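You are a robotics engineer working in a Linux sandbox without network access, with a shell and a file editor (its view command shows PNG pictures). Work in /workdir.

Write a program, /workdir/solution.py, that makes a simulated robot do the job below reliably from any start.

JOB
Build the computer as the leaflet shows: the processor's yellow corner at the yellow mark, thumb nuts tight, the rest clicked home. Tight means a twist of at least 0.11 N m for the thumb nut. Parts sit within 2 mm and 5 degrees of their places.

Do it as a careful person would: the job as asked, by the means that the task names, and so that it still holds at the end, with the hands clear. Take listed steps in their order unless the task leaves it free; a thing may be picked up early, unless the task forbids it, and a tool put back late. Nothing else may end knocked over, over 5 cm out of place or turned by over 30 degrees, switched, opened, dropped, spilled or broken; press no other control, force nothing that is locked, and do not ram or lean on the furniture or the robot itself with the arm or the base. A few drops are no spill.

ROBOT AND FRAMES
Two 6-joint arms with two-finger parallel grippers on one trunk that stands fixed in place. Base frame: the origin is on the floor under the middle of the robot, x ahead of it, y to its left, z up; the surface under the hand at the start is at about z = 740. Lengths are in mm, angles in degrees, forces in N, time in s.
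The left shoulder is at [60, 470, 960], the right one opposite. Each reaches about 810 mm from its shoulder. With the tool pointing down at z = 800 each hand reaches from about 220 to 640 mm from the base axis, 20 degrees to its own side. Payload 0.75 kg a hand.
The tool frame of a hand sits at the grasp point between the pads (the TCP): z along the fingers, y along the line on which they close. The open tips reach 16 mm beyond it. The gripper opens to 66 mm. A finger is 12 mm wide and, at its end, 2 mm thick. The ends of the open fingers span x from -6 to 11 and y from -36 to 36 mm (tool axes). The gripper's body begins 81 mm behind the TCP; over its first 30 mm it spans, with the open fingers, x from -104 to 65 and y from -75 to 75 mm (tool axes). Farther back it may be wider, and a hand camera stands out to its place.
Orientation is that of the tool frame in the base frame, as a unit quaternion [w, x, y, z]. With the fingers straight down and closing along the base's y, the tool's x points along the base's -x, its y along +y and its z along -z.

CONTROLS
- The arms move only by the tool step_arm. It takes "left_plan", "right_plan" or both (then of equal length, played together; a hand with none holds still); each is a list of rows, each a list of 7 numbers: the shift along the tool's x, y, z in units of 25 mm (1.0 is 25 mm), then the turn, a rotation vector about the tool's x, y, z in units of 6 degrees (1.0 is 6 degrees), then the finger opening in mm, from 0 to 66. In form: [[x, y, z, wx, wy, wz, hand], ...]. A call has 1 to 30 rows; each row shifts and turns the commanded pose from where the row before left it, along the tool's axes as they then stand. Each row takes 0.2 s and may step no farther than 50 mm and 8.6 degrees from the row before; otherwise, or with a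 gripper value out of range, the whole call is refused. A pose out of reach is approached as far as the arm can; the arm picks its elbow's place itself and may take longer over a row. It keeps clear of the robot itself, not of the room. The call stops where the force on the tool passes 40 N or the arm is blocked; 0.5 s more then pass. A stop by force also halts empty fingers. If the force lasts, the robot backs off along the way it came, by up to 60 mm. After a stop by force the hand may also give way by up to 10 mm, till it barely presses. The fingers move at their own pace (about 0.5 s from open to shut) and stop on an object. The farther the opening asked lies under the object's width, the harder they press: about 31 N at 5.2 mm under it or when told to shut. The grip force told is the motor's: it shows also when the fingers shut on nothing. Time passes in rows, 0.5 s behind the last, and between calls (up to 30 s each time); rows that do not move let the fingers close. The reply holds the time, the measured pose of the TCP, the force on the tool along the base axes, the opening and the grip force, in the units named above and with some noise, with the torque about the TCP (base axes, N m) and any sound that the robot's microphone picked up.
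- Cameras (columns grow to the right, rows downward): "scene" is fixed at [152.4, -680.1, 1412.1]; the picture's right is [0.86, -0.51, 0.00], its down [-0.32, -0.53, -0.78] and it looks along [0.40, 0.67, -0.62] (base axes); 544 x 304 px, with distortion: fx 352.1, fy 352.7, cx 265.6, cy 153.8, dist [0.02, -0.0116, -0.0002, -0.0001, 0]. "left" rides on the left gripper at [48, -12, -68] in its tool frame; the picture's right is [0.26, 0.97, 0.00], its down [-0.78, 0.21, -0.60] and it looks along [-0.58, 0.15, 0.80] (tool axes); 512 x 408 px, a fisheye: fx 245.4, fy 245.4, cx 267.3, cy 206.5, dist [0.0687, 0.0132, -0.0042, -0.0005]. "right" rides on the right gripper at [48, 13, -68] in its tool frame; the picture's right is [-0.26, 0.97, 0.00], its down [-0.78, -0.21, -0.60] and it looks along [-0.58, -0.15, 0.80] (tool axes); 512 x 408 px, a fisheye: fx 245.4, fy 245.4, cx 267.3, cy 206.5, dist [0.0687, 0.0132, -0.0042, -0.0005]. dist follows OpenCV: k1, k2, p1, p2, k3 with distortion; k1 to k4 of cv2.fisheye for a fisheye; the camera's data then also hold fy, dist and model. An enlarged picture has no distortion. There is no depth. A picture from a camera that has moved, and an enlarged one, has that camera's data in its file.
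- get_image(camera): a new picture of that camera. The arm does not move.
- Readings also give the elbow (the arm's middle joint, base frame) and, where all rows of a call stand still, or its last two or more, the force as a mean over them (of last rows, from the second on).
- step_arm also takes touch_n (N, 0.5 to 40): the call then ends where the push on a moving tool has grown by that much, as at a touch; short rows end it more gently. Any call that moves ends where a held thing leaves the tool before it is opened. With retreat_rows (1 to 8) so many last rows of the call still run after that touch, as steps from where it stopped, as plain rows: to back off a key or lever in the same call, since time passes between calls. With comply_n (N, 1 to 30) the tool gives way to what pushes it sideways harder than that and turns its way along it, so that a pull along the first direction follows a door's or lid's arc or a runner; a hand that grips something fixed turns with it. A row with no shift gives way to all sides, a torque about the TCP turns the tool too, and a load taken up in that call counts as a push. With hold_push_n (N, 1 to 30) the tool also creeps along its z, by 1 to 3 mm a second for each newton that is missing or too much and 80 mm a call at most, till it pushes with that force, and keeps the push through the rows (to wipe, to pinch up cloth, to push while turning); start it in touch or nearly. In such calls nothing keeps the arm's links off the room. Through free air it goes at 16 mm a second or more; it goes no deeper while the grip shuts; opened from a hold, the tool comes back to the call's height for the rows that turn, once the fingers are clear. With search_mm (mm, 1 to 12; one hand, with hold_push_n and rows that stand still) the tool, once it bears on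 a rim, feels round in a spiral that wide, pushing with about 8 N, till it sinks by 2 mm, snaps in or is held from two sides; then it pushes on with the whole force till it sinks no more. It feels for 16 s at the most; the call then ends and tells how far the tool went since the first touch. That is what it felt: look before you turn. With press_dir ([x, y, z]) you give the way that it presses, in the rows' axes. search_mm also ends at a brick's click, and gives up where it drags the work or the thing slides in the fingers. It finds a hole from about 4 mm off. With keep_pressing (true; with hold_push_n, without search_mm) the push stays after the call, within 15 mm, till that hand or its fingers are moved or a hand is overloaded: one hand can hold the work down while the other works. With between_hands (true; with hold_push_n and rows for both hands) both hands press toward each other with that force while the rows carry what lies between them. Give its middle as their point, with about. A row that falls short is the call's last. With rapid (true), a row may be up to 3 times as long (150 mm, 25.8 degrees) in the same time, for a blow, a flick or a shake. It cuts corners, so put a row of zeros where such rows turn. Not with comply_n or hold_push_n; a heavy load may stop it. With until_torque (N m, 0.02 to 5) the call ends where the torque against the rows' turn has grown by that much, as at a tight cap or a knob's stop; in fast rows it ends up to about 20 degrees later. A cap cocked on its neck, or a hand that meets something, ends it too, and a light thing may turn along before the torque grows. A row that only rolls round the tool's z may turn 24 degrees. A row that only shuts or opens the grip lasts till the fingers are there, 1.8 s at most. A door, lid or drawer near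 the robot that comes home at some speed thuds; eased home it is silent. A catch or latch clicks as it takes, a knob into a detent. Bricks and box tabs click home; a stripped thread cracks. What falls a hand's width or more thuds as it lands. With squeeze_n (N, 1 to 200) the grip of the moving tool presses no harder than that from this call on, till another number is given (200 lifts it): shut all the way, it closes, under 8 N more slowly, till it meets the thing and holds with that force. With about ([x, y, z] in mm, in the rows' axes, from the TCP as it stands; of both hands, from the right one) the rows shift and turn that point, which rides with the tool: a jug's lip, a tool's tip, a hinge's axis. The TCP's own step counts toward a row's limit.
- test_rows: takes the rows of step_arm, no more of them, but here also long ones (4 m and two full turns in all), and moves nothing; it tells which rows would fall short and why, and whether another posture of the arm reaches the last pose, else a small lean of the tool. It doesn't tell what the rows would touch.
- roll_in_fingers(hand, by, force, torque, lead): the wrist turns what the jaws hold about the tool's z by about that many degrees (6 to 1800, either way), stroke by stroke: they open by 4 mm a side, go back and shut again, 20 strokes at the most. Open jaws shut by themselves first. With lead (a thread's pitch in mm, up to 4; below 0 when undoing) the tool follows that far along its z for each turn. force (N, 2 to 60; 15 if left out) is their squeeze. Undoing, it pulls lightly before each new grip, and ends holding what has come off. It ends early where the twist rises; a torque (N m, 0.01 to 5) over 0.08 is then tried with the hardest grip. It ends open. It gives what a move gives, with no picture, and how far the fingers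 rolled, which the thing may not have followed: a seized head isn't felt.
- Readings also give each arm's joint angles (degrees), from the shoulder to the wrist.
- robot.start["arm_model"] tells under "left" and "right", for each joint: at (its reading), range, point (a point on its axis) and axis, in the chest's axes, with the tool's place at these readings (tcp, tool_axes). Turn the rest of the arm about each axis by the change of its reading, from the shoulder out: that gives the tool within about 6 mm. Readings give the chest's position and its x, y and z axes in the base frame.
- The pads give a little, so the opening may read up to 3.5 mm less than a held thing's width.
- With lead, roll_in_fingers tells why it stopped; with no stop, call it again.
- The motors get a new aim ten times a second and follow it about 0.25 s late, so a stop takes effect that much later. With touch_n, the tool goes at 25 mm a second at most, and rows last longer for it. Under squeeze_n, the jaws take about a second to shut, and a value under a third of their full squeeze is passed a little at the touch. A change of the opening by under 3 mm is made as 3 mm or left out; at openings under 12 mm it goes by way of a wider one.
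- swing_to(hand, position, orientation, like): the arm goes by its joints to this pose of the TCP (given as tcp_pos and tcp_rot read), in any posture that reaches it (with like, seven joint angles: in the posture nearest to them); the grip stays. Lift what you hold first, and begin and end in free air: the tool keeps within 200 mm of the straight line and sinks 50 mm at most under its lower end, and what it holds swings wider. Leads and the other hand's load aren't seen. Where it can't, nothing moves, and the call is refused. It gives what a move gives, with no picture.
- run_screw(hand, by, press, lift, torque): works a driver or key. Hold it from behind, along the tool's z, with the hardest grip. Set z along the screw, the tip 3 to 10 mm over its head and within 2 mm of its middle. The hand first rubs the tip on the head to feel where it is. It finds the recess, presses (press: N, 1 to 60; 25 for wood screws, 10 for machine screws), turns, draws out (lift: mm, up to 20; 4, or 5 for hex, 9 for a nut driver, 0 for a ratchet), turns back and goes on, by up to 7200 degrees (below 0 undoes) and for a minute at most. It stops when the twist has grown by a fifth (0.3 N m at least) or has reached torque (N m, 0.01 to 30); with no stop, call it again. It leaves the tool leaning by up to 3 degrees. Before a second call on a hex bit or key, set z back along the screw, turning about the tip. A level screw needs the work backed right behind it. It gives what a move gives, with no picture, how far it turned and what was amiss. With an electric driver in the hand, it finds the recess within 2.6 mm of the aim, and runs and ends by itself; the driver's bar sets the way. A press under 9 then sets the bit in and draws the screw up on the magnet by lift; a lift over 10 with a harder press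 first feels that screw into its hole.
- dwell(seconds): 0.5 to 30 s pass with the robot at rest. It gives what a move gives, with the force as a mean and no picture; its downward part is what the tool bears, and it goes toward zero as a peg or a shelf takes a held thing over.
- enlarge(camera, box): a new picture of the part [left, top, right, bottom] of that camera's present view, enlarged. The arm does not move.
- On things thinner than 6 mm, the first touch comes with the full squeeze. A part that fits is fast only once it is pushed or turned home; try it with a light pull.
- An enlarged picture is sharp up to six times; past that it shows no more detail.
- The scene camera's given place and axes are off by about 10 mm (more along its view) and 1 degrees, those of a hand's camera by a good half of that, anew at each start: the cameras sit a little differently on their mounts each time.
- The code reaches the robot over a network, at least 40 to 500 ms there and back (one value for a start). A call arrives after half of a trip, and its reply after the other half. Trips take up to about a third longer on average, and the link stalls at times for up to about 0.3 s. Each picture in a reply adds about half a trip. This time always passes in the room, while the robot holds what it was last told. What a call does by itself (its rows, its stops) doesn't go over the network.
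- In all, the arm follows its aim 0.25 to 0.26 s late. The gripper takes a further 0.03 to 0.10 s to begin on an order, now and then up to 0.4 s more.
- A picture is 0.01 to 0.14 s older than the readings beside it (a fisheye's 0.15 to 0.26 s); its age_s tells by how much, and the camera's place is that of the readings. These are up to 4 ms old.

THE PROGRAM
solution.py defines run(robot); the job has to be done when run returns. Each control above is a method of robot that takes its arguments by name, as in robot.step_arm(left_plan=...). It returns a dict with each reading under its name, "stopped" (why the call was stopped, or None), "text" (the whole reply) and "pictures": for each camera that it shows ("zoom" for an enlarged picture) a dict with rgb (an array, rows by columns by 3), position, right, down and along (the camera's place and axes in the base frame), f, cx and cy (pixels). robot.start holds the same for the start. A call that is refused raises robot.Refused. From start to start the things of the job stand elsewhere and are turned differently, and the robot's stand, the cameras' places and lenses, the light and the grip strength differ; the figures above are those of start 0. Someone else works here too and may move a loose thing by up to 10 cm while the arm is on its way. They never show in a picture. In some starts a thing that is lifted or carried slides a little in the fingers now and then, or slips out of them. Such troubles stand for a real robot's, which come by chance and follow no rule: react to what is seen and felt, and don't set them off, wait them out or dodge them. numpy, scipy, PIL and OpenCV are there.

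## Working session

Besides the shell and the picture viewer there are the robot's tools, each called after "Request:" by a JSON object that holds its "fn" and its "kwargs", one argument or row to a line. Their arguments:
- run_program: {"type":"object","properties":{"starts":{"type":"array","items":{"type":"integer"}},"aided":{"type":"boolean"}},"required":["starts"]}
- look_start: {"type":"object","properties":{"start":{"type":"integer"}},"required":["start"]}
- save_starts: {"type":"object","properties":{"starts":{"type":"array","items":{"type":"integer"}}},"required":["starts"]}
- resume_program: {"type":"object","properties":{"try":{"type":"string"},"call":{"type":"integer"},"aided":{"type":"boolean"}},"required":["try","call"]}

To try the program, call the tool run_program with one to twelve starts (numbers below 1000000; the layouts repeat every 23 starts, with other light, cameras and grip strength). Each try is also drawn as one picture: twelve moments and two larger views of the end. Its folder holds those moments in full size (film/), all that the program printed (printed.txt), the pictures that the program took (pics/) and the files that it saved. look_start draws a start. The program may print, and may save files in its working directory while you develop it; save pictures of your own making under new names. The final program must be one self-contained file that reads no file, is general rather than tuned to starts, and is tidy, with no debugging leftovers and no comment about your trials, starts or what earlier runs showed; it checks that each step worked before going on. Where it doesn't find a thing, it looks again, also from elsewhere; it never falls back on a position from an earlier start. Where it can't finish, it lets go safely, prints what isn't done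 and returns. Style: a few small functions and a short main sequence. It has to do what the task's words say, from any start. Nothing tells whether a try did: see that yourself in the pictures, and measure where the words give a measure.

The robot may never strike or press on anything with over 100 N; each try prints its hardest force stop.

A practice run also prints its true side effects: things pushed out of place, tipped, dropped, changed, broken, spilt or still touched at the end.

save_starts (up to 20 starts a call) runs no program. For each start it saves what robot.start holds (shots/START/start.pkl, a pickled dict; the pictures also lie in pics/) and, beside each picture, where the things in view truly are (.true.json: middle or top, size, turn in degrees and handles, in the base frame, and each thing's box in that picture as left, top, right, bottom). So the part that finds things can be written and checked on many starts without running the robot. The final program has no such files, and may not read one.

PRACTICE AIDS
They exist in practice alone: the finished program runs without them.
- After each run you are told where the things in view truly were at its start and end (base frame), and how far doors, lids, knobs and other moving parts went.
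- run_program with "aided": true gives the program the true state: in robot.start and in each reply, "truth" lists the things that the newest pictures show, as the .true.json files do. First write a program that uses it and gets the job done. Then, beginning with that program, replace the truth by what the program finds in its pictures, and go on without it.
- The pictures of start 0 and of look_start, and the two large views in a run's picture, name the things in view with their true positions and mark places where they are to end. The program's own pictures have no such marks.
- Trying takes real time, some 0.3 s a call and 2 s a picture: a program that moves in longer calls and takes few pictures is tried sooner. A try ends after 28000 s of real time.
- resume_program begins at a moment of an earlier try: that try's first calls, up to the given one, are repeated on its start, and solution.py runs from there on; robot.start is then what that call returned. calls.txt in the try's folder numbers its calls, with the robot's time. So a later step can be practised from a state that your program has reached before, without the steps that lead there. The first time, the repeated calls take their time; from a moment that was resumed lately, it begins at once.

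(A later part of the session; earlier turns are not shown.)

```bash
cd /workdir/dev; cat src/h_skills.py src/i_screw.py; cat h.py xc.py x7.py build.py vl.py vw.py ed.py
```

```text
# ---------------------------------------------------------------- picking and placing

def begin(scene):
    """Find the kit and each camera's place in the first pictures."""
    shots = [Shot(arm.sample, arm.tool @ arm.eye) for arm in scene.arms]
    for arm, shot in zip(scene.arms, shots):
        scene.calibrate_eye(arm, [shot])
        shot.pose = arm.tool @ arm.eye
    scene.find_kit(shots)
    for arm, shot in zip(scene.arms, shots):
        for _ in range(2):
            shot.pose = arm.tool @ arm.eye
            scene.locate(arm, [shot])
        snap('begin', [shot])


SURVEY = ((-100, 300, -10, 0, 0), (60, 270, -10, 30, 70), (-110, 90, -45, 10, -80), (60, 60, -45, 35, 0))


def survey(scene):
    """Look over the whole bench with both hands."""
    shots = []
    for arm in scene.arms:
        side = np.sign(SHOULDER[arm.side][1])
        for x, y, azimuth, tilt, roll in SURVEY:
            travel(scene, arm, viewpoint(arm, np.array([x, y * side, 0]), azimuth * side, tilt, roll * side, 300))
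            shots += scene.look(arm)
            snap('survey', shots[-1:]); say(arm.errors[:11], arm.margin(arm.tool))
    return shots


def pick(scene, arm, part, grasp, squeeze=200):
    """Close in on a part with a look at each stage, grip it and lift it."""
    arm.opening = gape(grasp)
    travel(scene, arm, shifted(part.pose @ grasp.pose, 45 * Z))
    for height, spread in ((20, [3, 3, 0.5, 0.5, 0.5, 3]), (0, [1, 1, 0.3, 0.3, 0.3, 1])):
        shots = scene.look(arm, part.middle, part.shape.radius, without=[part])
        fit, _ = scene.measure(part, shots, np.diag(spread) ** 2)
        say('pick look', fit.score, untwist(part.pose)); snap('pick', shots)
        arm.move(shifted(part.pose @ grasp.pose, height * Z), 6)
    ok = arm.settle(shifted(part.pose @ grasp.pose, 0.4 * Z), within=(1.0, 0.9, 1.0), tries=8)
    say('at grasp', ok, gap(arm.tool, part.pose @ grasp.pose))
    arm.grip(0, squeeze)
    say('gripped', arm.width, gap(arm.tool, part.pose @ grasp.pose), arm.force)
    arm.held, arm.grasp, part.sure = part, Grasp(grasp.pose, grasp.width), False
    arm.grasp.pose = inv(part.pose) @ arm.tool
    arm.move(shifted(arm.tool, 25 * Z), 5)
    ok = scene.measure_held(arm, [scene.look(arm, part.middle, part.shape.radius)])
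    say('lifted', ok, arm.width, gap(arm.grasp.pose @ frame(PINCH), grasp.pose @ frame(PINCH)), arm.force)


def foot(arm):
    """Where the held part's foot is in the tool frame."""
    return inv(arm.grasp.pose)[:3, 3]


def sight(scene, arm, goal, host):
    """Measure the held part against what it goes into, with both cameras."""
    part = arm.held
    point, radius = (part.middle + goal[:3, 3]) / 2, part.shape.radius + 12
    own = scene.look(arm, point, radius, close=[host])
    good = scene.measure_held(arm, [scene.look(scene.other(arm), point, radius, close=[host]), own])
    say('sight', good, gap(part.pose, goal), gap(arm.grasp.pose @ frame(PINCH), arm.grasp.meant @ frame(PINCH)))
    return good


def like(part, goal):
    """The goal, turned about its axis as the part now stands if the part is round."""
    if part.kind.turns is not ANY_TURN:
        return goal
    return goal @ frame(R=rot(Z * rotvec(inv(goal) @ part.pose)[2]))


def align(scene, arm, goal, host, height):
    """Bring the held part to some height over its goal, by sight."""
    askew = np.clip(40 / arm.held.shape.radius, 0.4, 1.2)
    for _ in range(4):
        sight(scene, arm, goal, host)
        hover = shifted(like(arm.held, goal), height * Z)
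        miss = gap(arm.held.pose, hover)
        if np.hypot(*miss[:2]) < 1.5 and -2 < miss[2] < 3 and np.abs(miss[3:]).max() < askew:
            return
        if np.linalg.norm(miss[:3]) > 5:
            arm.move(shifted(hover, 1.5 * Z) @ arm.grasp.pose, 4)
        ok = arm.settle(hover @ arm.grasp.pose, foot(arm), (1, 1.5, 0.8 * askew), 4)
        say(' settled', ok, gap(arm.held.pose, hover))


def lodged(part, goal, seat):
    """Whether a part is so far into its seat that it can stand there alone."""
    *aside, height = gap(part.pose, goal)[:3]
    return height < seat.inside and np.hypot(*aside) < (2 if height < 1.5 else 1)


def click_home(arm, point, most):
    for push in range(8, most + 1, 6):
        if not arm.clicked:
            arm.press(point, -push * Z)
            say('press', push, apply(arm.tool, point), arm.force, arm.width, arm.q[1])
    return arm.clicked


def insert(scene, arm, seat, goal, host):
    """Peck the held part into its seat, with a fresh look now and then."""
    part, rng = arm.held, np.random.default_rng(len(SAY))
    arm.clicked, rim = False, seat.entry
    for peck in range(24):
        if peck % 4 == 0:
            align(scene, arm, goal, host, rim + 5)
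            goal = like(part, goal)
        aim = shifted(goal, np.r_[rng.normal(size=2) * min(0.03 * peck, 0.4), 0])
        left = arm.lower(aim @ arm.grasp.pose, foot(arm), rim)
        say('peck', peck, gap(part.pose, goal), arm.force)
        if left < seat.inside + 1 or arm.clicked:
            if click_home(arm, foot(arm), seat.force):
                return
            arm.press(foot(arm), -4 * Z)
            if sight(scene, arm, goal, host) and lodged(part, goal, seat):
                return
        arm.relax(foot(arm))
        rim = seat.entry if peck % 4 == 3 or left > seat.entry - 3 else max(left, min(seat.entry, 5))
        arm.move(shifted(goal, (rim + (5 if rim == seat.entry else 3)) * Z) @ arm.grasp.pose, 4, free=rim == seat.entry)
    raise Trouble('the %s does not go into its place' % part.kind.name)


def push_home(scene, part, seat, host):
    """Click a part home with shut fingertips on its top."""
    top = apply(part.pose, [0, 0, part.kind.top])
    options = []
    for arm, azimuth, tilt, roll in product(scene.arms, range(-180, 180, 15), range(0, 46, 15), (0, 180)):
        R = aimed(azimuth, tilt, roll)
        tip = np.array([2.8 - 4.5 * np.sign(R[2, 0]) * (tilt > 0), 0, 15.5])
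        tool = frame(top - R @ tip, R)
        options.append((reach_cost(arm, tool, 4) + tilt / 60, arm, tool, tip))
    for cost, arm, tool, tip in sorted(options, key=lambda option: option[0]):
        if cost < np.inf and room(scene, arm, shifted(tool, -4 * Z), 0, {part: shifted(part.pose, -8 * Z)}) > 1:
            break
    else:
        raise Trouble('no finger reaches the %s' % part.kind.name)
    say('push', arm.side, cost, angle(tool[:3, 2], -Z))
    arm.opening, arm.clicked = 0, False
    travel(scene, arm, shifted(tool, 15 * Z))
    scene.look(arm, top, 40, close=[host])
    arm.settle(shifted(tool, 6 * Z), tip, (1, 2, 2))
    arm.lower(shifted(tool, -2 * Z), tip, 2)
    clicked = click_home(arm, tip, seat.force + 6)
    arm.relax(tip)
    arm.move(shifted(arm.tool, 30 * Z), 5)
    return clicked


def release(arm):
    arm.relax(foot(arm))
    arm.held = None
    arm.grip(gape(arm.grasp))
    arm.move(shifted(arm.tool, 30 * Z), 5)


def inspect(scene, arm, part, host):
    """Measure a part that has been let go, with both cameras."""
    prior, good = np.diag([1.5, 1.5, 2, 2, 2, 2]) ** 2, False
    for eye in (scene.other(arm), arm):
        shots = scene.look(eye, part.middle, part.shape.radius + 10, close=[host])
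        fit, prior = scene.measure(part, shots, prior)
        good |= fit.good
        snap('inspect %.2f' % fit.score, shots)
    return good


def set_down(scene, arm, pose):
    """Stand the held part on the bench."""
    part = arm.held
    travel(scene, arm, shifted(pose, 14 * Z) @ arm.grasp.pose)
    scene.measure_held(arm, [scene.look(arm, part.middle, part.shape.radius + 12)])
    arm.settle(shifted(pose, 6 * Z) @ arm.grasp.pose, foot(arm), (2, 1.5, 1.2), 4)
    arm.lower(shifted(pose, -3 * Z) @ arm.grasp.pose, foot(arm), 0)
    release(arm)
    part.pose = pose


def plan_relay(scene, part, goal, force):
    """Two carries, by way of a free spot on the mat."""
    others = [other for other in scene.parts if other is not part and other.seen]
    spots = [frame((x, y, 0), rot(Z * turn)) for x in (-150, -115) for y in range(-180, 181, 30) for turn in range(0, 180, 30)]
    spots = [spot for spot in spots if min(other.distance(apply(spot, part.kind.skin[::5])).min() for other in others) > 22]
    rough = [sum(min((reach_cost(arm, spot @ part.kind.tools) + reach_cost(arm, pose @ part.kind.tools) + part.kind.costs).min()
                     for arm in scene.arms) for pose in (part.pose, goal)) for spot in spots]
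    best = np.inf, None
    for k in np.argsort(rough)[:8]:
        second = Carry(scene, part, spots[k], goal, force, best[0])
        first = Carry(scene, part, part.pose, spots[k], 0, best[0] - second.cost) if second.cost < best[0] else second
        if first.cost + second.cost < best[0] - 0.01:
            best = first.cost + second.cost, first
    return best


def install(scene, seat, part):
    host = scene.named(seat.host)[0]
    carry = Carry(scene, part, part.pose, host.pose @ seat.at, seat.force)
    if carry.cost > 9:
        cost, first = plan_relay(scene, part, host.pose @ seat.at, seat.force)
        say('relay', carry.cost, cost, first.arm.side, untwist(first.end))
        pick(scene, first.arm, part, first.grasp)
        set_down(scene, first.arm, first.end)
        carry = Carry(scene, part, part.pose, host.pose @ seat.at, seat.force)
    arm, grasp, place = carry.arm, carry.grasp, inv(host.pose) @ carry.end
    say('INSTALL', part.kind.name, arm.side, carry.cost, untwist(grasp.pose), angle(grasp.pose[:3, 2], -Z), arm.margin(carry.end @ grasp.pose))
    hover = shifted(carry.end, (seat.entry + 5) * Z)
    watch(scene, scene.other(arm), part, hover, hover @ grasp.pose, part.pose @ grasp.pose)
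    goal = host.pose @ place
    pick(scene, arm, part, grasp)
    travel(scene, arm, shifted(goal, (seat.entry + 14) * Z) @ arm.grasp.pose)
    insert(scene, arm, seat, goal, host)
    goal = like(part, goal)
    release(arm)
    part.pose = goal
    good = inspect(scene, arm, part, host)
    say('DONE', part.kind.name, good, arm.clicked, gap(part.pose, goal))
    if seat.force and not arm.clicked:
        say('pushed', push_home(scene, part, seat, host))
    part.pose, part.sure, part.fitted = goal, True, True
    if part.kind.name == 'thumb nut':
        screw(scene, part, shifted(goal, -RUN * Z))
        part.pose = shifted(goal, -RUN * Z)


# ---------------------------------------------------------------- thumb nuts

PITCH, RUN, STRIDE = 0.8, 4.7, 7


def plan_strokes(scene, nut, seat):
    """The hand, and the longest sweep of grasps round a nut's head that it can make clockwise."""
    best = (0,)
    for arm, tilt, roll in product(scene.arms, (0, 15, 25, 35, 45, 55, 65), (0, 180)):
        R = [aimed(azimuth, tilt, roll) for azimuth in range(180, -360, -STRIDE)]
        tools = [frame(seat[:3, 3] + 37 * Z - turn @ PINCH, turn) for turn in R]
        sweep = []
        for tool, margin in zip(tools, [min(arm.margin(tool), arm.margin(shifted(tool, 20 * Z))) for tool in tools]):
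            fits = margin > 2 and room(scene, arm, tool, 32, {nut: seat}) > 1
            sweep = sweep + [tool] if fits else []
            worth = min(len(sweep), 26) - tilt / 30
            if worth > best[0]:
                best = worth, arm, sweep[-26:]
    return best[1:]


def screw(scene, nut, seat):
    """Turn a nut down its stud, stroke by stroke, until the fingers slip on it."""
    arm, sweep = plan_strokes(scene, nut, seat)
    say('strokes', arm.side, len(sweep) * STRIDE, angle(sweep[0][:3, 2], -Z))
    arm.opening = 32
    travel(scene, arm, shifted(sweep[len(sweep) // 2], 30 * Z))
    snap('screw', scene.look(arm, nut.middle, 35))
    arm.move(shifted(sweep[len(sweep) // 2], RUN * Z), 5)
    done, twists = 0, []
    while done < 8 * 360:
        lift = max(0, RUN - PITCH * done / 360) * Z
        back = [arm.solve(shifted(tool, lift)) for tool in sweep[:(len(sweep) if done else len(sweep) // 2)][::-1]]
        arm.follow(back + back[-1:], opening=32)
        miss = arm.miss(shifted(sweep[0], lift), PINCH)
        if done < 360:
            arm.settle(shifted(sweep[0], lift), within=(1, 1.5, 2))
        arm.follow([arm.solve(shifted(tool, lift - Z)) for tool in sweep + sweep[-1:]], False, opening=0)
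        done += STRIDE * (len(sweep) - 1)
        twists.append(arm.moment[2])
        g = scene.robot.get_image(camera=arm.side)
        say(done, miss, arm.miss(shifted(sweep[-1], lift), PINCH), arm.moment, arm.force, arm.width, [(t['centre'], t['yaw'], t['tilt']) for t in g.get('truth', ()) if 'nut' in t['name'] and np.hypot(*(np.array(t['centre']) - KIT_AT - seat[:3, 3])[:2]) < 15])
        if arm.width < 10 or (len(twists) > 4 and min(twists[-2:]) > np.median(twists) + 0.07):
            break
    arm.grip(32)
    arm.move(shifted(arm.tool, 30 * Z), 6)


# ======== development harness
import pickle, base64, traceback, time, zlib
np.set_printoptions(precision=2,suppress=True,linewidth=200)
class Counted:
    def __init__(s, robot, n): s._r=robot; s.n=n; s.start=robot.start; s.Refused=robot.Refused; s.last=robot.start; s.t=0; s.truth={}
    def __getattr__(s,k):
        f=getattr(s._r,k)
        def g(**a):
            if k!='test_rows': s.n+=1
            r=f(**a)
            if 'time_s' in r: s.last=r; s.t=r['time_s']
            extra=[l for l in r['text'].split('\n') if l.strip() and not l.startswith(('left_','right_','time_s','chest','left joints allow','right joints allow'))]
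            if extra and k not in ('get_image','enlarge'): SAY.append('   #%d %s: '%(s.n,k)+' | '.join(extra)[:260])
            if 'truth' in r: s.truth=r['truth']
            return r
        return g
def get_state(scene):
    ix={id(p):i for i,p in enumerate(scene.parts)}
    arms=[dict({k:v for k,v in vars(a).items() if k not in ('robot','held','grasp','sample')},sample=dict(a.sample,rgb=np.zeros(a.sample['rgb'].shape[:2]+(0,))),held=ix.get(id(a.held)),grasp=dict(vars(a.grasp)) if a.grasp else None) for a in scene.arms]
    parts=[{k:v for k,v in vars(p).items() if k not in ('shape','kind')} for p in scene.parts]
    rest={k:v for k,v in vars(scene).items() if k not in ('robot','arms','parts','bench','leaflet')}
    return pickle.dumps((arms,parts,rest))
def set_state(blob,robot=None):
    arms,parts,rest=pickle.loads(blob)
    scene=Scene.__new__(Scene); scene.robot=robot; vars(scene).update(rest)
    scene.bench, scene.leaflet = Body(BENCH, frame()), Body(LEAFLET, frame())
    scene.parts=[Part(kind, home) for kind in KINDS.values() for home in kind.homes]
    for p,d in zip(scene.parts,parts): vars(p).update(d)
    scene.arms=[]
    for d in arms:
        a=Arm.__new__(Arm); vars(a).update(d); a.robot=robot
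        a.held=None if d['held'] is None else scene.parts[d['held']]
        if d['grasp']: a.grasp=Grasp.__new__(Grasp); vars(a.grasp).update(d['grasp'])
        scene.arms.append(a)
    return scene
LOG=[]; CK={}; G={}
def snap(label,shots=()):
    sc=G['scene']
    LOG.append((sc.robot.n,label,[({k:v for k,v in vars(s).items() if k not in ('slopes','rgb','hands')},cv2.imencode('.jpg',s.rgb,[1,96])[1]) for s in shots],get_state(sc)))
SAY=[]
def say(*a):
    r=G['scene'].robot; SAY.append(' '.join(map(str,['[%d %.0fs]'%(r.n,r.t),*[round(float(x),2) if isinstance(x,(float,np.floating)) else x for x in a]])))
def checkpoint(name):
    sc=G['scene']
    sc.arms[0].call('dwell',seconds=0.5)
    CK[name]=(sc.robot.n,get_state(sc)); say('checkpoint',name)
def run(robot):
    try:
        if RESUME:
            n,blob=pickle.loads(zlib.decompress(base64.b64decode(RESUME)))
            r=Counted(robot,n); G['scene']=set_state(blob,r)
        else:
            r=Counted(robot,0); G['scene']=Scene(r)
        experiment(G['scene'])
    except Exception: SAY.append(traceback.format_exc(limit=-6)); print(traceback.format_exc(limit=-1)[-200:])
    finally:
        say('end'); open('say.txt','w').write('\n'.join(SAY)+'\n'); pickle.dump(LOG,open('log.pkl','wb')); pickle.dump(CK,open('ck.pkl','wb'))
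import os,re
def start_number(): return int(re.findall(r'\d+',os.getcwd())[-1])
def experiment(scene):
    k=start_number()
    begin(scene); survey(scene)
    for p in scene.parts[4:8]: p.sure=False
    scene.parts[7].seen=False
    job={52:[(9,10),(10,11)],75:[(11,12),(12,13)],98:[(3,2),(4,3),(5,4),(6,5)],121:[(7,9),(13,14)],144:[(3,2),(4,3),(8,8),(7,9)]}[k]
    for s,p in [(0,1)]+job:
        install(scene,STEPS[s],scene.parts[p]); checkpoint('in%d'%p)
# python build.py experiment.py [run-folder checkpoint]
import sys,glob,pickle,base64,zlib
src=''.join(open(f).read() for f in sorted(glob.glob('/workdir/dev/src/*.py')))
res=None
if len(sys.argv)>2:
    d=glob.glob('/workdir/runs/%s*'%sys.argv[2])[0]; ck=pickle.load(open(d+'/ck.pkl','rb'))[sys.argv[3]]
    res=base64.b64encode(zlib.compress(pickle.dumps(ck))); print('resume',d.split('/')[-1],'call',ck[0])
open('/workdir/solution.py','w').write(src+open('/workdir/dev/h.py').read()+'RESUME=%r\n'%res+open('/workdir/dev/xc.py').read()+open(sys.argv[1]).read())
# python vw.py run 'indices' cols [scale] [raw]   : overlays of logged looks
exec(open('/workdir/dev/lib.py').read()); exec(open('/workdir/dev/h.py').read())
def load(run): return pickle.load(open(glob.glob('/workdir/runs/%s*'%run)[0]+'/log.pkl','rb'))
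def unpack(entry):
    n,label,shots,state=entry; out=[]
    for d,j in shots:
        s=Shot.__new__(Shot); vars(s).update(d); s.slopes={}; s.rgb=cv2.imdecode(j,1); out.append(s)
    sc=set_state(state)
    for s in out: s.hands=sc.hands()
    return sc,out
def face(shot,origin,u,v,ur,vr,ppm,grid=5):
    a=np.arange(*ur,1/ppm); b=np.arange(*vr,1/ppm)[::-1]
    P=origin+a[None,:,None]*u+b[:,None,None]*v
    im=cv2.remap(shot.rgb[:,:,::-1].copy(),shot.project(P).astype(np.float32),None,cv2.INTER_CUBIC)
    im=(255*(im/255.)**.65).astype(np.uint8)
    for x in np.arange(np.ceil(ur[0]/grid)*grid,ur[1],grid):
        c=int(round((x-ur[0])*ppm)); im[::6,min(c,im.shape[1]-1)]=(0,255,255); cv2.putText(im,'%g'%x,(c-8,11),0,.38,(255,255,255),1,cv2.LINE_AA)
    for y in np.arange(np.ceil(vr[0]/grid)*grid,vr[1],grid):
        r=len(b)-1-int(round((y-vr[0])*ppm)); im[r,::6]=(0,255,255); cv2.putText(im,'%g'%y,(0,r+4),0,.38,(255,255,255),1,cv2.LINE_AA)
    return im
def side(shot,origin,ur,vr,ppm,grid=5):
    d=origin-shot.pose[:3,3]; return face(shot,origin,unit(np.cross(d,Z)),Z,ur,vr,ppm,grid)
# python vw.py run 'indices' cols [scale] [raw]   : overlays of logged looks
exec(open('/workdir/dev/lib.py').read()); exec(open('/workdir/dev/h.py').read())
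def load(run): return pickle.load(open(glob.glob('/workdir/runs/%s*'%run)[0]+'/log.pkl','rb'))
def unpack(entry):
    n,label,shots,state=entry; out=[]
    for d,j in shots:
        s=Shot.__new__(Shot); vars(s).update(d); s.slopes={}; s.rgb=cv2.imdecode(j,1); out.append(s)
    return set_state(state),out
if __name__=='__main__':
    L=load(sys.argv[1])
    if len(sys.argv)==2:
        print('; '.join('%d:#%d %s'%(i,e[0],e[1]) for i,e in enumerate(L))); sys.exit()
    ims=[];lab=[]; mode=sys.argv[5] if len(sys.argv)>5 else ''
    for i in eval(sys.argv[2]):
        sc,shots=unpack(L[i])
        for s in shots[-1:] if 'z' in mode else shots[:1] if 'w' in mode else shots:
            k=float(sys.argv[4])*512/max(s.size)
            s0=s.rgb; s.rgb=(255*(s.rgb/255.)**.75).astype(np.uint8)
            if 'r' in mode: im=cv2.resize(s.rgb[:,:,::-1],None,fx=k,fy=k,interpolation=cv2.INTER_CUBIC)
            else: im=overlay(s,[sc.bench]+[p for p in sc.parts if p.seen]+sc.hands(),[],k,7/k)
            ims.append(im); lab.append('%d #%d %s'%(i,L[i][0],L[i][1]))
    show(mont(ims,int(sys.argv[3]),1,lab))
def sub(f,a,b,n=1):
    f='/workdir/dev/'+f
    s=open(f).read(); assert a in s,(f,a); open(f,'w').write(s.replace(a,b,n))
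def cut(f,a,b,new):
    f='/workdir/dev/'+f
    s=open(f).read(); i=s.index(a); j=s.index(b,i+1) if b else len(s); open(f,'w').write(s[:i]+new+s[j:])
```

```bash
cd /workdir/dev; cat lib.py t37.py t32.py t19.py t16.py; ls /workdir/runs | tail -20; python t19.py | head -120
```

```text
# loads the solution's modules for offline work
import glob,pickle,sys,time,os,json
for f in sorted(glob.glob('/workdir/dev/src/*.py')): exec(compile(open(f).read(),f,'exec'),globals())
sys.path.insert(0,'/workdir/dev')
from mont import mont
np.set_printoptions(precision=2,suppress=True,linewidth=200)
_t=open('/workdir/dev/dv.py').read(); exec(_t[_t.index('def overlay'):])
class Fake:
    def __init__(s,n): s.start=pickle.load(open(f'/workdir/shots/{n}/start.pkl','rb'))
OFF={2:(50,0),9:(50,0),19:(50,0),5:(0,-50),16:(0,-50),21:(0,-50),7:(50,-50),8:(0,50),18:(0,50),17:(0,-100),22:(0,100)}
exec(open("vl.py").read())
def truth_of(n):
    T=[]
    for m in (n%23,n%23+23):
        for f in glob.glob(f'/workdir/shots/{m}/pics/*.true.json'):
            for t in json.load(open(f))['things']:
                if not any(u['name']==t['name'] and np.linalg.norm(np.subtract(u['centre'],t['centre']))<6 for u in T): T.append(t)
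    o=KIT_AT+[*OFF.get(n%23,(0,0)),0]
    return [(t['name'],np.array(t['centre'])-o,t['yaw']+90,t['tilt']) for t in T]
def old(run):
    L=load(run); shots=[]
    for e in L:
        if e[1]=='survey':
            arms,parts,rest=pickle.loads(e[3]); sc,sh=unpack((e[0],e[1],e[2],pickle.dumps((arms,[],{})))); shots+=sh
    return sc,shots
if __name__=='__main__':
  for n in eval(sys.argv[1]):
    sc,shots=old('025_start%d'%n); T=truth_of(n); t=time.time(); out=[]
    for p in sc.parts[1:]:
        v=spot(sc,p,shots,False); here=any(p.kind.name.split()[-1] in a and np.linalg.norm(c-p.middle)<9 and tl<5 and abs(y)<5 for a,c,y,tl in T)
        out.append('%s%s %.2f'%('' if here else '!',p.kind.name[:4],v)); p.seen=here
    print(n,len(shots),*out,'%.0fs'%(time.time()-t))
    for p in sc.parts[1:]:
        if not p.seen:
            t=time.time(); v=spot(sc,p,shots); a,c,y,tl=min((u for u in T if p.kind.name.split()[-1] in u[0]),key=lambda u:np.linalg.norm(u[1]-p.middle))
            print('   ',p.kind.name,'%.2f'%v,p.middle,p.middle-c,'tilt %.0f/%.0f'%(angle(p.pose[:3,2],Z),tl),'head %.0f %.0f/%.0f'%(heading(p.pose[:3,2]),heading(p.pose[:3,0]),y),'%.1fs'%(time.time()-t))
exec(open('lib.py').read())
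for off in eval(sys.argv[1]):
    sc=Scene(Fake(29)); print(off)
    for a in sc.arms: a.errors[BASE]-=[*off,0]
    for seat in STEPS:
        p=[p for p in sc.named(seat.name) if not p.fitted][0]; t=time.time(); goal=sc.named(seat.host)[0].pose@seat.at
        b=Carry(sc,p,p.pose,goal,seat.force)
        if b.cost<np.inf:
            c,a,g,e=b.cost,b.arm,b.grasp,b.end; T=e@g.pose
            print('  %-14s %.1f %-5s tilt %.0f az %.0f cam %s off %s margin %.1f room %.1f'%(seat.name,c,a.side,angle(T[:3,2],-Z),heading(T[:3,2]),'up' if T[2,0]>0 else 'dn',apply(g.pose,PINCH).round(0),a.margin(T),room(sc,a,T,gape(g),{p:e})),'%.1fs'%(time.time()-t))
        else:
            c,f=plan_relay(sc,p,goal,seat.force); print('  ',seat.name,'NONE; relay',c,f and (f.arm.side,f.cost,untwist(f.end)),'%.1fs'%(time.time()-t))
        p.pose=goal; p.fitted=True
exec(open('lib.py').read())
homes={'green motherboard':[(50,290)],'processor':[(-115,210)],'copper cooler':[(-115,330)],'thumb nut':[(-120,y) for y in (135,83,31,-21)],'cooler fan':[(-120,-90)],'purple heat sink':[(-135,-185)],'memory stick':[(90,-195),(90,-240)],'sound card':[(-85,-321)],'graphics card':[(-20,-317)],'green power button':[(-140,-290)],'teal drive':[(110,-300),(110,-360)]}
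for n in range(23):
    T=[]
    for m in (n,n+23):
        for f in glob.glob(f'/workdir/shots/{m}/pics/*.true.json'):
            for t in json.load(open(f))['things']:
                if not any(u['name']==t['name'] and np.linalg.norm(np.subtract(u['centre'],t['centre']))<6 for u in T): T.append(t)
    o=KIT_AT+[*OFF.get(n,(0,0)),0]; out=[]
    for t in T:
        c=np.array(t['centre'])-o
        if t['name'] not in homes: out.append(t['name']); continue
        if min(np.linalg.norm(c[:2]-h) for h in homes[t['name']])>2 or t['tilt']>2 or abs(t['yaw']+90)>3: out.append('%s(%d,%d,%d y%d t%d)'%(t['name'].split()[-1],*c,t['yaw']+90,t['tilt']))
    print(n,OFF.get(n,''),len(T),*out)
exec(open('lib.py').read())
G=[]
for n in range(40):
    r=Fake(n); sc=Scene(r); t=time.time()
    shots=[Shot(r.start['pictures'][a.side],a.tool@a.eye) for a in sc.arms]
    G.append([untwist(inv(forward(a.side,a.q)@EYES[a.side])@camera_pose(r.start['pictures'][a.side])) for a in sc.arms])
    for a,s in zip(sc.arms,shots): sc.calibrate_eye(a,[s]); s.pose=a.tool@a.eye
    sc.find_kit(shots); off=np.array([*OFF.get(n%23,(0,0)),0])
    out=[n,-sc.arms[0].errors[BASE]-KIT_AT-off]
    for a,s in zip(sc.arms,shots):
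        for k in range(2):
            s.pose=a.tool@a.eye; ok=sc.locate(a,[s])
        f=Fit([s],[sc.bench]+sc.parts,sc.hands(),a.tool,[1,1,1,.3,.3,.3],False)
        out+=[ok,round(f.score,2),(-a.errors[BASE]-KIT_AT-off).round(0),a.errors[OFFSET].round(1)]
    print(*out,round(time.time()-t,1))
print(np.mean(G,0),np.std(G,0))
033_start54
033_start55
034_start52
034_start53
034_start54
035_start121
035_start144
035_start52
035_start75
035_start98
036_start52
037_start52
037_start75
038_start98
039_start144
040_start121
040_start144
040_start52
040_start75
040_start98
0  16 nut(-95,64,8 y17 t84) nut(-191,-22,3 y-31 t97) card(-56,-207,8 y-83 t90)
1  16 nut(-93,82,8 y-4 t84) nut(-184,17,5 y-44 t100)
2 (50, 0) 16 nut(-189,160,4 y250 t98) nut(-167,71,8 y235 t84) nut(-188,-1,4 y248 t99) nut(-165,-62,8 y106 t84) sink(-165,-380,7 y-27 t0)
3  16 nut(-202,146,0 y265 t84) nut(-174,63,8 y-43 t84) nut(-199,14,0 y264 t84) nut(-183,-63,5 y-70 t101)
4  16 cooler(-148,359,18 y-86 t0) nut(-114,62,8 y269 t84) sink(-193,96,4 y171 t32)
5 (0, -50) 16 nut(-184,166,5 y267 t100) sink(-165,-370,7 y47 t0) button(-56,-217,13 y87 t0)
6  16 nut(-182,-30,5 y-79 t101)
7 (50, -50) 16 nut(-210,145,0 y-24 t84) nut(-151,82,8 y262 t84) nut(-203,51,0 y-82 t84) nut(-196,-42,0 y235 t84)
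8 (0, 50) 16 nut(-185,194,5 y-79 t100) nut(-144,58,8 y-2 t84) nut(-198,19,0 y262 t84) nut(-182,-61,5 y-84 t102) sink(-187,-150,4 y0 t33)
9 (50, 0) 16 nut(-188,156,4 y252 t99) nut(-192,105,4 y269 t98) nut(-196,39,4 y-79 t98) nut(-186,-107,3 y-23 t97)
10  16 nut(-183,-38,5 y-63 t100) sink(-151,-401,7 y264 t0) button(-72,-221,13 y4 t0)
11  16 nut(-199,97,0 y-76 t84) nut(-194,53,0 y247 t84) nut(-206,-38,0 y56 t83)
12  16 nut(-201,186,0 y248 t84) nut(-198,-65,3 y251 t97)
13  16 nut(-91,77,8 y123 t84) nut(-164,55,8 y-77 t83) nut(-196,-5,0 y-66 t84) sink(-179,-363,7 y39 t0)
14  16 cooler(-140,387,18 y265 t0) nut(-191,178,4 y269 t98) nut(-194,63,0 y-86 t84) sink(-189,-223,3 y179 t28)
15  16 nut(-145,82,8 y143 t84) nut(-187,-124,4 y251 t99)
16 (0, -50) 16 nut(-189,142,5 y-83 t69) nut(-170,80,8 y-40 t82) nut(-191,-7,4 y-86 t98) sink(-169,-378,7 y63 t0)
17 (0, -100) 16 nut(-192,144,0 y-55 t84) nut(-207,101,-1 y183 t79) nut(-198,1,3 y246 t97) fan(-143,-378,7 y188 t0)
18 (0, 50) 16 nut(-184,175,4 y213 t100) nut(-150,85,8 y199 t84) nut(-191,34,3 y-37 t96) nut(-190,-25,4 y242 t97)
19 (50, 0) 16 nut(-207,-11,0 y-55 t84) sink(-155,-368,7 y-25 t0) button(-126,-219,13 y249 t0)
20  16 cooler(-135,382,18 y102 t0) nut(-97,97,8 y149 t84) nut(-189,2,4 y-56 t98) nut(-203,-100,0 y241 t84)
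21 (0, -50) 16 nut(-117,58,8 y-37 t84) nut(-195,33,0 y242 t84) nut(-189,-65,4 y-52 t98) sink(-174,-204,7 y266 t0)
22 (0, 100) 16 nut(-146,77,8 y257 t84) nut(-199,-44,3 y-89 t98) nut(-191,-118,4 y-34 t97) sink(-200,-199,-1 y-3 t0) button(-112,-214,13 y-64 t0)
```

View /workdir/start0/pics/000_scene.png

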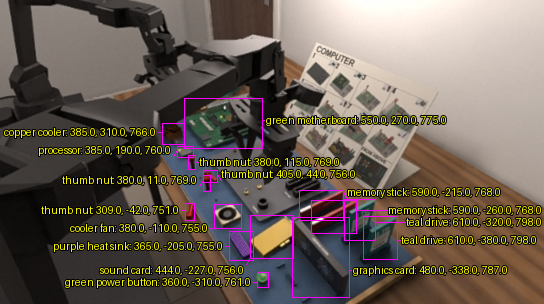

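```bash
cd /workdir/dev; cp -r src src_bak3; python t32.py '[(0,0),(50,0),(50,-50)]' > /tmp/a.txt & python t32.py '[(0,100),(0,-100),(0,50),(0,-50)]' > /tmp/b.txt; wait; cat /tmp/a.txt /tmp/b.txt
```

```text
(0, 0)
  motherboard    0.3 left  tilt 15 az 0 cam dn off [12. 88. 14.] margin 11.0 room 5.5 0.0s
  thumb nut      0.5 left  tilt 25 az -60 cam dn off [ 0.  0. 37.] margin 9.3 room 5.5 0.1s
  thumb nut      0.6 left  tilt 30 az -15 cam up off [ 0.  0. 37.] margin 10.8 room 5.4 0.1s
  processor      2.3 left  tilt 50 az 0 cam dn off [0. 0. 8.] margin 4.3 room 2.5 0.3s
  cooler         3.8 left  tilt 45 az -90 cam dn off [ 0. 20. 25.] margin 1.0 room 4.5 0.0s
  thumb nut      0.6 right tilt 35 az 30 cam dn off [ 0.  0. 37.] margin 11.2 room 5.4 0.1s
  thumb nut      0.4 left  tilt 20 az -30 cam dn off [ 0.  0. 37.] margin 10.3 room 5.5 0.1s
   heat sink NONE; relay 1.3063176461407784 ('right', np.float64(0.017665125170257354), array([-150.,    0.,    0.,    0.,    0.,    0.])) 2.8s
  fan            1.2 left  tilt 45 az -0 cam up off [ 0.  0. 13.] margin 8.2 room 5.2 0.0s
  memory stick   0.9 right tilt 40 az 0 cam up off [ 0.  0. 26.] margin 9.6 room 5.5 0.0s
  memory stick   1.0 right tilt 30 az 0 cam dn off [ 0.  0. 31.] margin 10.0 room 2.7 0.1s
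  sound card     0.7 right tilt 35 az 90 cam up off [ 0. -5. 43.] margin 12.2 room 5.5 0.0s
  graphics card  0.7 right tilt 35 az 90 cam up off [ 0.  0. 55.] margin 10.6 room 5.5 0.0s
  power button   0.3 right tilt 0 az 0 cam dn off [ 0.  0. 23.] margin 22.3 room 3.6 0.9s
  drive          0.5 right tilt 25 az 0 cam up off [ 0.  0. 85.] margin 15.8 room 5.5 0.0s
  drive          0.3 right tilt 15 az 0 cam dn off [ 0.  0. 84.] margin 12.4 room 5.5 0.0s
(50, 0)
  motherboard    0.6 left  tilt 30 az 0 cam up off [12. 88. 15.] margin 10.2 room 5.5 0.0s
  thumb nut      0.7 right tilt 35 az 60 cam dn off [ 0.  0. 37.] margin 18.1 room 5.4 0.1s
  thumb nut      0.9 left  tilt 45 az -30 cam dn off [ 0.  0. 38.] margin 8.6 room 5.5 0.0s
   processor NONE; relay inf None 0.3s
   cooler NONE; relay inf None 0.2s
  thumb nut      0.9 right tilt 50 az 45 cam up off [ 0.  0. 38.] margin 9.4 room 5.4 0.1s
  thumb nut      0.6 left  tilt 35 az -30 cam dn off [ 0.  0. 37.] margin 11.4 room 5.4 0.0s
   heat sink NONE; relay 4.391782930909677 ('right', np.float64(0.03312564840895661), array([-150.,    0.,    0.,    0.,    0.,    0.])) 1.2s
  fan            9.9 left  tilt 55 az -0 cam dn off [ 0.  7. 12.] margin 0.1 room 5.5 0.1s
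  memory stick   3.3 right tilt 50 az 0 cam dn off [-15.   0.  31.] margin 5.2 room 5.5 0.6s
  memory stick   3.1 right tilt 30 az 0 cam up off [-30.   0.  31.] margin 5.9 room 1.8 0.4s
  sound card     1.6 right tilt 50 az 90 cam up off [  0. -20.  43.] margin 8.4 room 4.4 0.0s
  graphics card  2.1 right tilt 50 az 90 cam up off [  0. -30.  55.] margin 8.0 room 5.5 0.0s
  power button   0.3 right tilt 0 az 0 cam dn off [ 0.  0. 23.] margin 13.1 room 3.6 0.7s
  drive          0.7 right tilt 40 az 0 cam up off [ 0.  0. 85.] margin 12.7 room 5.5 0.0s
  drive          0.6 right tilt 30 az 0 cam dn off [ 0.  0. 85.] margin 11.7 room 5.5 0.0s
(50, -50)
  motherboard    1.1 left  tilt 50 az 0 cam dn off [12. 88. 15.] margin 6.4 room 5.5 0.0s
  thumb nut      0.4 right tilt 20 az 75 cam up off [ 0.  0. 37.] margin 27.7 room 5.4 0.1s
  thumb nut      1.3 left  tilt 55 az -30 cam up off [ 0.  0. 37.] margin 5.2 room 5.4 0.0s
   processor NONE; relay inf None 0.3s
   cooler NONE; relay inf None 0.2s
  thumb nut      0.7 right tilt 35 az 30 cam dn off [ 0.  0. 37.] margin 8.7 room 5.4 0.1s
  thumb nut      0.9 left  tilt 45 az -45 cam up off [ 0.  0. 38.] margin 9.7 room 5.5 0.1s
   heat sink NONE; relay inf None 0.3s
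   fan NONE; relay inf None 0.5s
  memory stick   0.9 right tilt 40 az 0 cam up off [ 0.  0. 26.] margin 9.5 room 5.5 0.0s
  memory stick   1.2 right tilt 30 az 0 cam up off [ 0.  0. 31.] margin 9.3 room 2.0 0.1s
  sound card     0.7 right tilt 35 az 90 cam up off [ 0. -5. 43.] margin 11.2 room 5.5 0.0s
  graphics card  0.9 right tilt 40 az 90 cam up off [ 0.  0. 55.] margin 9.5 room 5.5 0.0s
  power button   0.3 right tilt 0 az 0 cam dn off [ 0.  0. 23.] margin 19.9 room 3.6 0.9s
  drive          0.5 right tilt 30 az 0 cam dn off [ 0.  0. 85.] margin 14.7 room 5.5 0.0s
  drive          0.4 right tilt 20 az 0 cam dn off [ 0.  0. 84.] margin 11.3 room 5.5 0.0s
(0, 100)
  motherboard    0.0 left  tilt 0 az 0 cam dn off [12. 88. 13.] margin 14.2 room 5.5 0.0s
  thumb nut      0.1 left  tilt 5 az -75 cam up off [ 0.  0. 36.] margin 14.1 room 5.5 0.1s
  thumb nut      0.3 left  tilt 15 az 0 cam up off [ 0.  0. 37.] margin 11.4 room 5.4 0.1s
  processor      1.3 left  tilt 15 az 0 cam up off [0. 0. 7.] margin 9.0 room 2.5 0.8s
  cooler         0.5 left  tilt 25 az -90 cam up off [ 0.  0. 25.] margin 8.8 room 5.5 0.0s
  thumb nut      0.4 left  tilt 20 az -30 cam dn off [ 0.  0. 37.] margin 9.3 room 5.5 0.1s
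  thumb nut      0.1 left  tilt 5 az 0 cam up off [ 0.  0. 36.] margin 12.1 room 5.3 0.1s
  heat sink      1.3 left  tilt 25 az -90 cam up off [ 0. 24. 13.] margin 23.2 room 3.0 0.4s
  fan            0.4 left  tilt 15 az 0 cam up off [ 0.  0. 12.] margin 12.2 room 4.0 0.0s
   memory stick NONE; relay 1.2780976241708815 ('right', np.float64(0.47214354667251085), array([-150.,  -30.,    0.,    0.,    0.,   30.])) 0.9s
   memory stick NONE; relay 1.9938582841429666 ('right', np.float64(0.30884683309931077), array([-150.,  -60.,    0.,    0.,    0.,   30.])) 1.4s
  sound card     4.9 right tilt 55 az 90 cam up off [  0. -35.  43.] margin 2.6 room 5.4 0.0s
  graphics card  3.5 right tilt 60 az 90 cam dn off [  0. -45.  55.] margin 5.0 room 5.5 0.0s
  power button   0.5 right tilt 10 az 75 cam up off [ 0.  0. 24.] margin 13.5 room 3.9 0.5s
  drive          1.6 right tilt 50 az 0 cam up off [-15.   0.  85.] margin 8.1 room 5.5 0.0s
  drive          0.9 right tilt 40 az 0 cam dn off [ 0.  0. 85.] margin 9.2 room 5.4 0.0s
(0, -100)
  motherboard    1.3 left  tilt 45 az 0 cam dn off [ 2. 88. 15.] margin 5.8 room 5.3 0.0s
  thumb nut      0.1 right tilt 0 az 0 cam dn off [ 0.  0. 36.] margin 31.4 room 5.4 0.1s
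  thumb nut      1.1 left  tilt 50 az -45 cam up off [ 0.  0. 38.] margin 6.7 room 5.4 0.1s
  processor      3.2 right tilt 50 az 90 cam dn off [0. 0. 8.] margin 1.8 room 2.5 0.2s
   cooler NONE; relay 1.4034035557691127 ('left', np.float64(0.016665726440447007), array([-115.,  180.,    0.,    0.,    0.,    0.])) 0.6s
  thumb nut      0.3 right tilt 15 az 15 cam up off [ 0.  0. 37.] margin 12.0 room 5.4 0.1s
  thumb nut      0.7 right tilt 35 az 30 cam dn off [ 0.  0. 37.] margin 10.3 room 5.4 0.0s
   heat sink NONE; relay inf None 4.7s
  fan            0.7 right tilt 35 az 0 cam up off [ 0.  0. 12.] margin 12.6 room 4.7 0.0s
  memory stick   0.6 right tilt 30 az 0 cam up off [ 0.  0. 26.] margin 22.2 room 3.3 0.1s
  memory stick   0.5 right tilt 10 az 0 cam dn off [ 0.  0. 30.] margin 14.2 room 3.0 0.1s
  sound card     0.1 right tilt 5 az 90 cam up off [ 0. -5. 41.] margin 14.8 room 5.5 0.0s
  graphics card  0.2 right tilt 5 az 90 cam up off [ 0.  0. 53.] margin 12.8 room 5.5 0.0s
  power button   0.3 right tilt 0 az 0 cam dn off [ 0.  0. 23.] margin 31.6 room 3.6 1.0s
  drive          0.3 right tilt 15 az 0 cam dn off [ 0.  0. 84.] margin 22.7 room 5.5 0.0s
  drive          0.2 right tilt 10 az 0 cam dn off [ 0.  0. 84.] margin 22.6 room 5.5 0.0s
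(0, 50)
  motherboard    0.1 left  tilt 5 az 0 cam dn off [12. 88. 13.] margin 11.5 room 5.5 0.0s
  thumb nut      0.3 left  tilt 15 az -45 cam dn off [ 0.  0. 37.] margin 12.0 room 5.6 0.1s
  thumb nut      0.4 left  tilt 20 az -45 cam up off [ 0.  0. 37.] margin 10.0 room 5.4 0.0s
  processor      1.5 left  tilt 30 az 0 cam up off [0. 0. 7.] margin 9.3 room 2.5 0.4s
  cooler         1.0 left  tilt 40 az -90 cam up off [ 0.  0. 25.] margin 5.5 room 5.5 0.0s
  thumb nut      0.6 left  tilt 30 az -30 cam dn off [ 0.  0. 37.] margin 8.9 room 5.4 0.1s
  thumb nut      0.3 left  tilt 10 az -15 cam up off [ 0.  0. 36.] margin 9.3 room 5.5 0.0s
  heat sink      1.6 left  tilt 35 az -90 cam dn off [ 0. 24. 13.] margin 19.8 room 2.9 0.2s
  fan            0.7 left  tilt 30 az -0 cam up off [ 0.  0. 12.] margin 13.0 room 4.8 0.0s
  memory stick   5.0 right tilt 50 az 0 cam dn off [-15.   0.  31.] margin 2.8 room 5.5 0.5s
  memory stick   3.4 right tilt 30 az 0 cam up off [-30.   0.  31.] margin 5.0 room 1.8 0.5s
  sound card     1.5 right tilt 55 az 90 cam dn off [ 0. -5. 43.] margin 6.9 room 5.5 0.0s
  graphics card  1.6 right tilt 50 az 90 cam up off [  0. -15.  55.] margin 8.2 room 5.5 0.0s
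  power button   0.3 right tilt 0 az 0 cam dn off [ 0.  0. 23.] margin 14.7 room 3.6 0.7s
  drive          0.7 right tilt 35 az 0 cam up off [ 0.  0. 85.] margin 11.3 room 5.5 0.0s
  drive          0.5 right tilt 25 az 0 cam up off [ 0.  0. 85.] margin 12.4 room 5.5 0.0s
(0, -50)
  motherboard    0.5 left  tilt 25 az 0 cam up off [12. 88. 15.] margin 8.4 room 5.5 0.0s
  thumb nut      0.3 right tilt 15 az 60 cam dn off [ 0.  0. 37.] margin 33.5 room 5.4 0.1s
  thumb nut      0.8 left  tilt 40 az -30 cam dn off [ 0.  0. 38.] margin 9.9 room 5.4 0.1s
   processor NONE; relay 6.022353248668094 ('left', np.float64(1.2226271482444924), array([-115.,  120.,    0.,    0.,    0.,   30.])) 6.6s
   cooler NONE; relay inf None 0.2s
  thumb nut      0.5 right tilt 25 az 30 cam dn off [ 0.  0. 37.] margin 12.8 room 5.5 0.1s
  thumb nut      0.6 left  tilt 30 az -45 cam dn off [ 0.  0. 37.] margin 10.3 room 5.6 0.0s
   heat sink NONE; relay 2.14013901150351 ('right', np.float64(0.016438142074572892), array([-150.,    0.,    0.,    0.,    0.,   30.])) 3.7s
  fan            1.6 right tilt 55 az 0 cam up off [ 0.  0. 12.] margin 6.3 room 5.5 0.0s
  memory stick   0.6 right tilt 30 az 0 cam up off [ 0.  0. 26.] margin 15.4 room 3.3 0.0s
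  memory stick   0.7 right tilt 20 az 0 cam dn off [ 0.  0. 30.] margin 13.6 room 2.9 0.1s
  sound card     0.4 right tilt 15 az 90 cam up off [ 0. -5. 42.] margin 11.0 room 5.5 0.0s
  graphics card  0.4 right tilt 20 az 90 cam up off [ 0.  0. 54.] margin 12.8 room 5.5 0.0s
  power button   0.3 right tilt 0 az 0 cam dn off [ 0.  0. 23.] margin 27.9 room 3.6 1.0s
  drive          0.3 right tilt 15 az 0 cam dn off [ 0.  0. 84.] margin 15.6 room 5.5 0.0s
  drive          0.2 right tilt 10 az 0 cam dn off [ 0.  0. 84.] margin 16.4 room 5.5 0.0s
```

```bash
cd /workdir/runs; grep -l strokes */say.txt; f=$(grep -l strokes */say.txt | tail -1); grep -A22 strokes $f | cut -c1-220 | head -50; head -c 1500 040_start52/calls.txt
```

```text
026_start29/say.txt
029_start52/say.txt
[150 239s] strokes right 182 0.0
[160 265s] 175 [1.74 1.68 1.11] [-0.84  0.4   0.35] [ 0.09 -0.08  0.06] [ 0.4  1.2 -5.5] 16.5 [([455.0, -70.0, 794.0], 100.0, 0)]
[169 288s] 350 [ 0.59 -0.97  2.55] [-2.06  0.43 -0.36] [-0.07 -0.1   0.04] [2.6 2.1 0.4] 16.5 [([455.0, -70.0, 793.0], -74.0, 0)]
[174 305s] 525 [ 2.13 -0.23  1.86] [-0.98  0.3  -0.17] [ 0.02 -0.02  0.08] [ 1.2  1.7 -3. ] 16.2 [([455.0, -70.0, 793.0], 111.0, 0)]
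[177 319s] 700 [-1.93  0.5   1.1 ] [-0.23  0.65  1.45] [-0.03  0.06  0.08] [1.6 1.5 0.1] 16.5 [([455.0, -70.0, 793.0], -64.0, 0)]
[180 334s] 875 [-1.05  1.15  0.54] [-0.49  0.76  0.95] [-0.01  0.    0.06] [ 2.4  2.5 -0.2] 16.5 [([455.0, -70.0, 792.0], 122.0, 0)]
[183 349s] 1050 [0.24 1.5  0.82] [-1.57  1.03  1.08] [-0.01  0.    0.05] [ 4.3  4.8 -0.6] 16.5 [([455.0, -71.0, 792.0], -51.0, 0)]
[186 363s] 1225 [-1.95  0.86  0.16] [-0.25  0.9   0.37] [0.07 0.04 0.04] [1.4 1.4 0. ] 16.5 [([455.0, -71.0, 792.0], 136.0, 0)]
[189 378s] 1400 [-1.13  1.85 -0.43] [-0.44  1.28 -0.32] [-0.05  0.02  0.07] [ 2.3  2.3 -0.3] 16.2 [([455.0, -71.0, 791.0], -39.0, 0)]
[192 392s] 1575 [-0.8  1.4  0.4] [-0.78  1.23  0.73] [-0.06  0.09  0.04] [4.6 3.8 0.3] 16.5 [([455.0, -71.0, 791.0], 146.0, 0)]
[195 407s] 1750 [-0.93  0.36  0.18] [-0.86  0.98  0.41] [0.08 0.02 0.05] [ 2.7  2.1 -1. ] 16.5 [([455.0, -71.0, 790.0], -30.0, 0)]
[198 422s] 1925 [-0.52  1.28  0.19] [-0.3   1.24  0.34] [-0.03 -0.01  0.03] [4.  3.6 0.9] 16.5 [([455.0, -71.0, 790.0], 157.0, 0)]
[201 436s] 2100 [ 1.4   1.62 -0.08] [-2.54  1.07  0.26] [-0.04  0.    0.01] [5.8 4.8 1.2] 16.5 [([455.0, -71.0, 790.0], -15.0, 0)]
[204 450s] 2275 [-0.61  0.72 -0.06] [-1.59  1.34 -0.09] [0.01 0.05 0.17] [3.3 3.  0.1] 16.2 [([455.0, -71.0, 789.0], -130.0, 0)]
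[207 465s] 2450 [-0.45 -0.41  1.1 ] [-1.4   1.46  1.64] [ 0.02 -0.05  0.15] [ 3.8  1.9 -1.6] 16.2 [([455.0, -71.0, 789.0], -132.0, 0)]
[210 471s] checkpoint nut6
[210 471s] thumb nut left 0.55 [ -7.17   1.92  44.59 168.77 -22.22  45.22] 30.0 0
[214 480s] build 0.73 [ 0.38 -1.87  0.    0.    0.    0.11]
[221 497s] pick look 0.76 [-119.96  135.05   -0.02    0.54   -0.18   -3.36]
[224 502s] pick look 0.74 [-120.09  134.99   -0.02    0.61   -0.2    -3.53]
[227 508s] at grasp True [ 0.11  0.34 -0.11  0.21  0.26  0.28]
[228 510s] gripped 16.2 [0.93 0.38 0.72 0.33 0.12 0.45] [-1.8  0.4  0.1]
[231 512s] lifted True 16.2 [ 1.35  1.09 -0.06  1.16 -0.22  0.25] [-118.71  134.73   25.95    1.79   -0.62   -3.25] [-0.8 -0.4 -1. ]
--
[293 589s] strokes left 91 45.0
[305 618s] 84 [-0.43 -1.56  1.49] [-17.01 -22.01  -0.85] [-0.07 -0.12  0.1 ] [ 4.1  2.1 -0.7] 16.5 []
[311 638s] 168 [0.73 1.54 0.39] [-0.3  -1.79  0.21] [0.05 0.   0.04] [-3.5  1.4  0.9] 0.0 []
[314 644s] checkpoint nut4
[314 644s] end
1 3.8 s swing_to
2 7.4 s step_arm
3 8.8 s dwell
4 9.3 s get_image
5 11.0 s swing_to
6 14.9 s step_arm
7 16.3 s dwell
8 16.8 s get_image
9 18.5 s swing_to
10 25.2 s step_arm
11 26.6 s dwell
12 27.2 s get_image
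13 28.9 s swing_to
14 34.8 s step_arm
15 36.2 s dwell
16 36.6 s get_image
17 38.4 s swing_to
18 40.7 s step_arm
19 42.2 s dwell
20 42.6 s get_image
21 44.2 s swing_to
22 48.2 s step_arm
23 49.7 s dwell
24 50.2 s get_image
25 51.9 s swing_to
26 58.7 s step_arm
27 60.2 s dwell
28 60.6 s get_image
29 62.2 s swing_to
30 68.0 s step_arm
31 69.5 s dwell
32 69.9 s get_image
33 72.2 s swing_to
34 75.4 s step_arm
35 76.8 s dwell
36 77.3 s get_image
37 79.3 s dwell
38 79.8 s enlarge
39 80.5 s get_image
40 82.2 s swing_to
41 85.8 s step_arm
42 87.3 s dwell
43 87.8 s enlarge
44 88.4 s get_image
45 91.7 s step_arm
46 93.1 s dwell
47 93.5 s enlarge
48 94.2 s get_image
49 97.1 s step_arm
50 98.4 s step_arm
51 101.0 s step_arm
52 102.4 s dwell
53 102.9 s enlarge
54 103.5 s get_image
55 107.2 s step_arm
```

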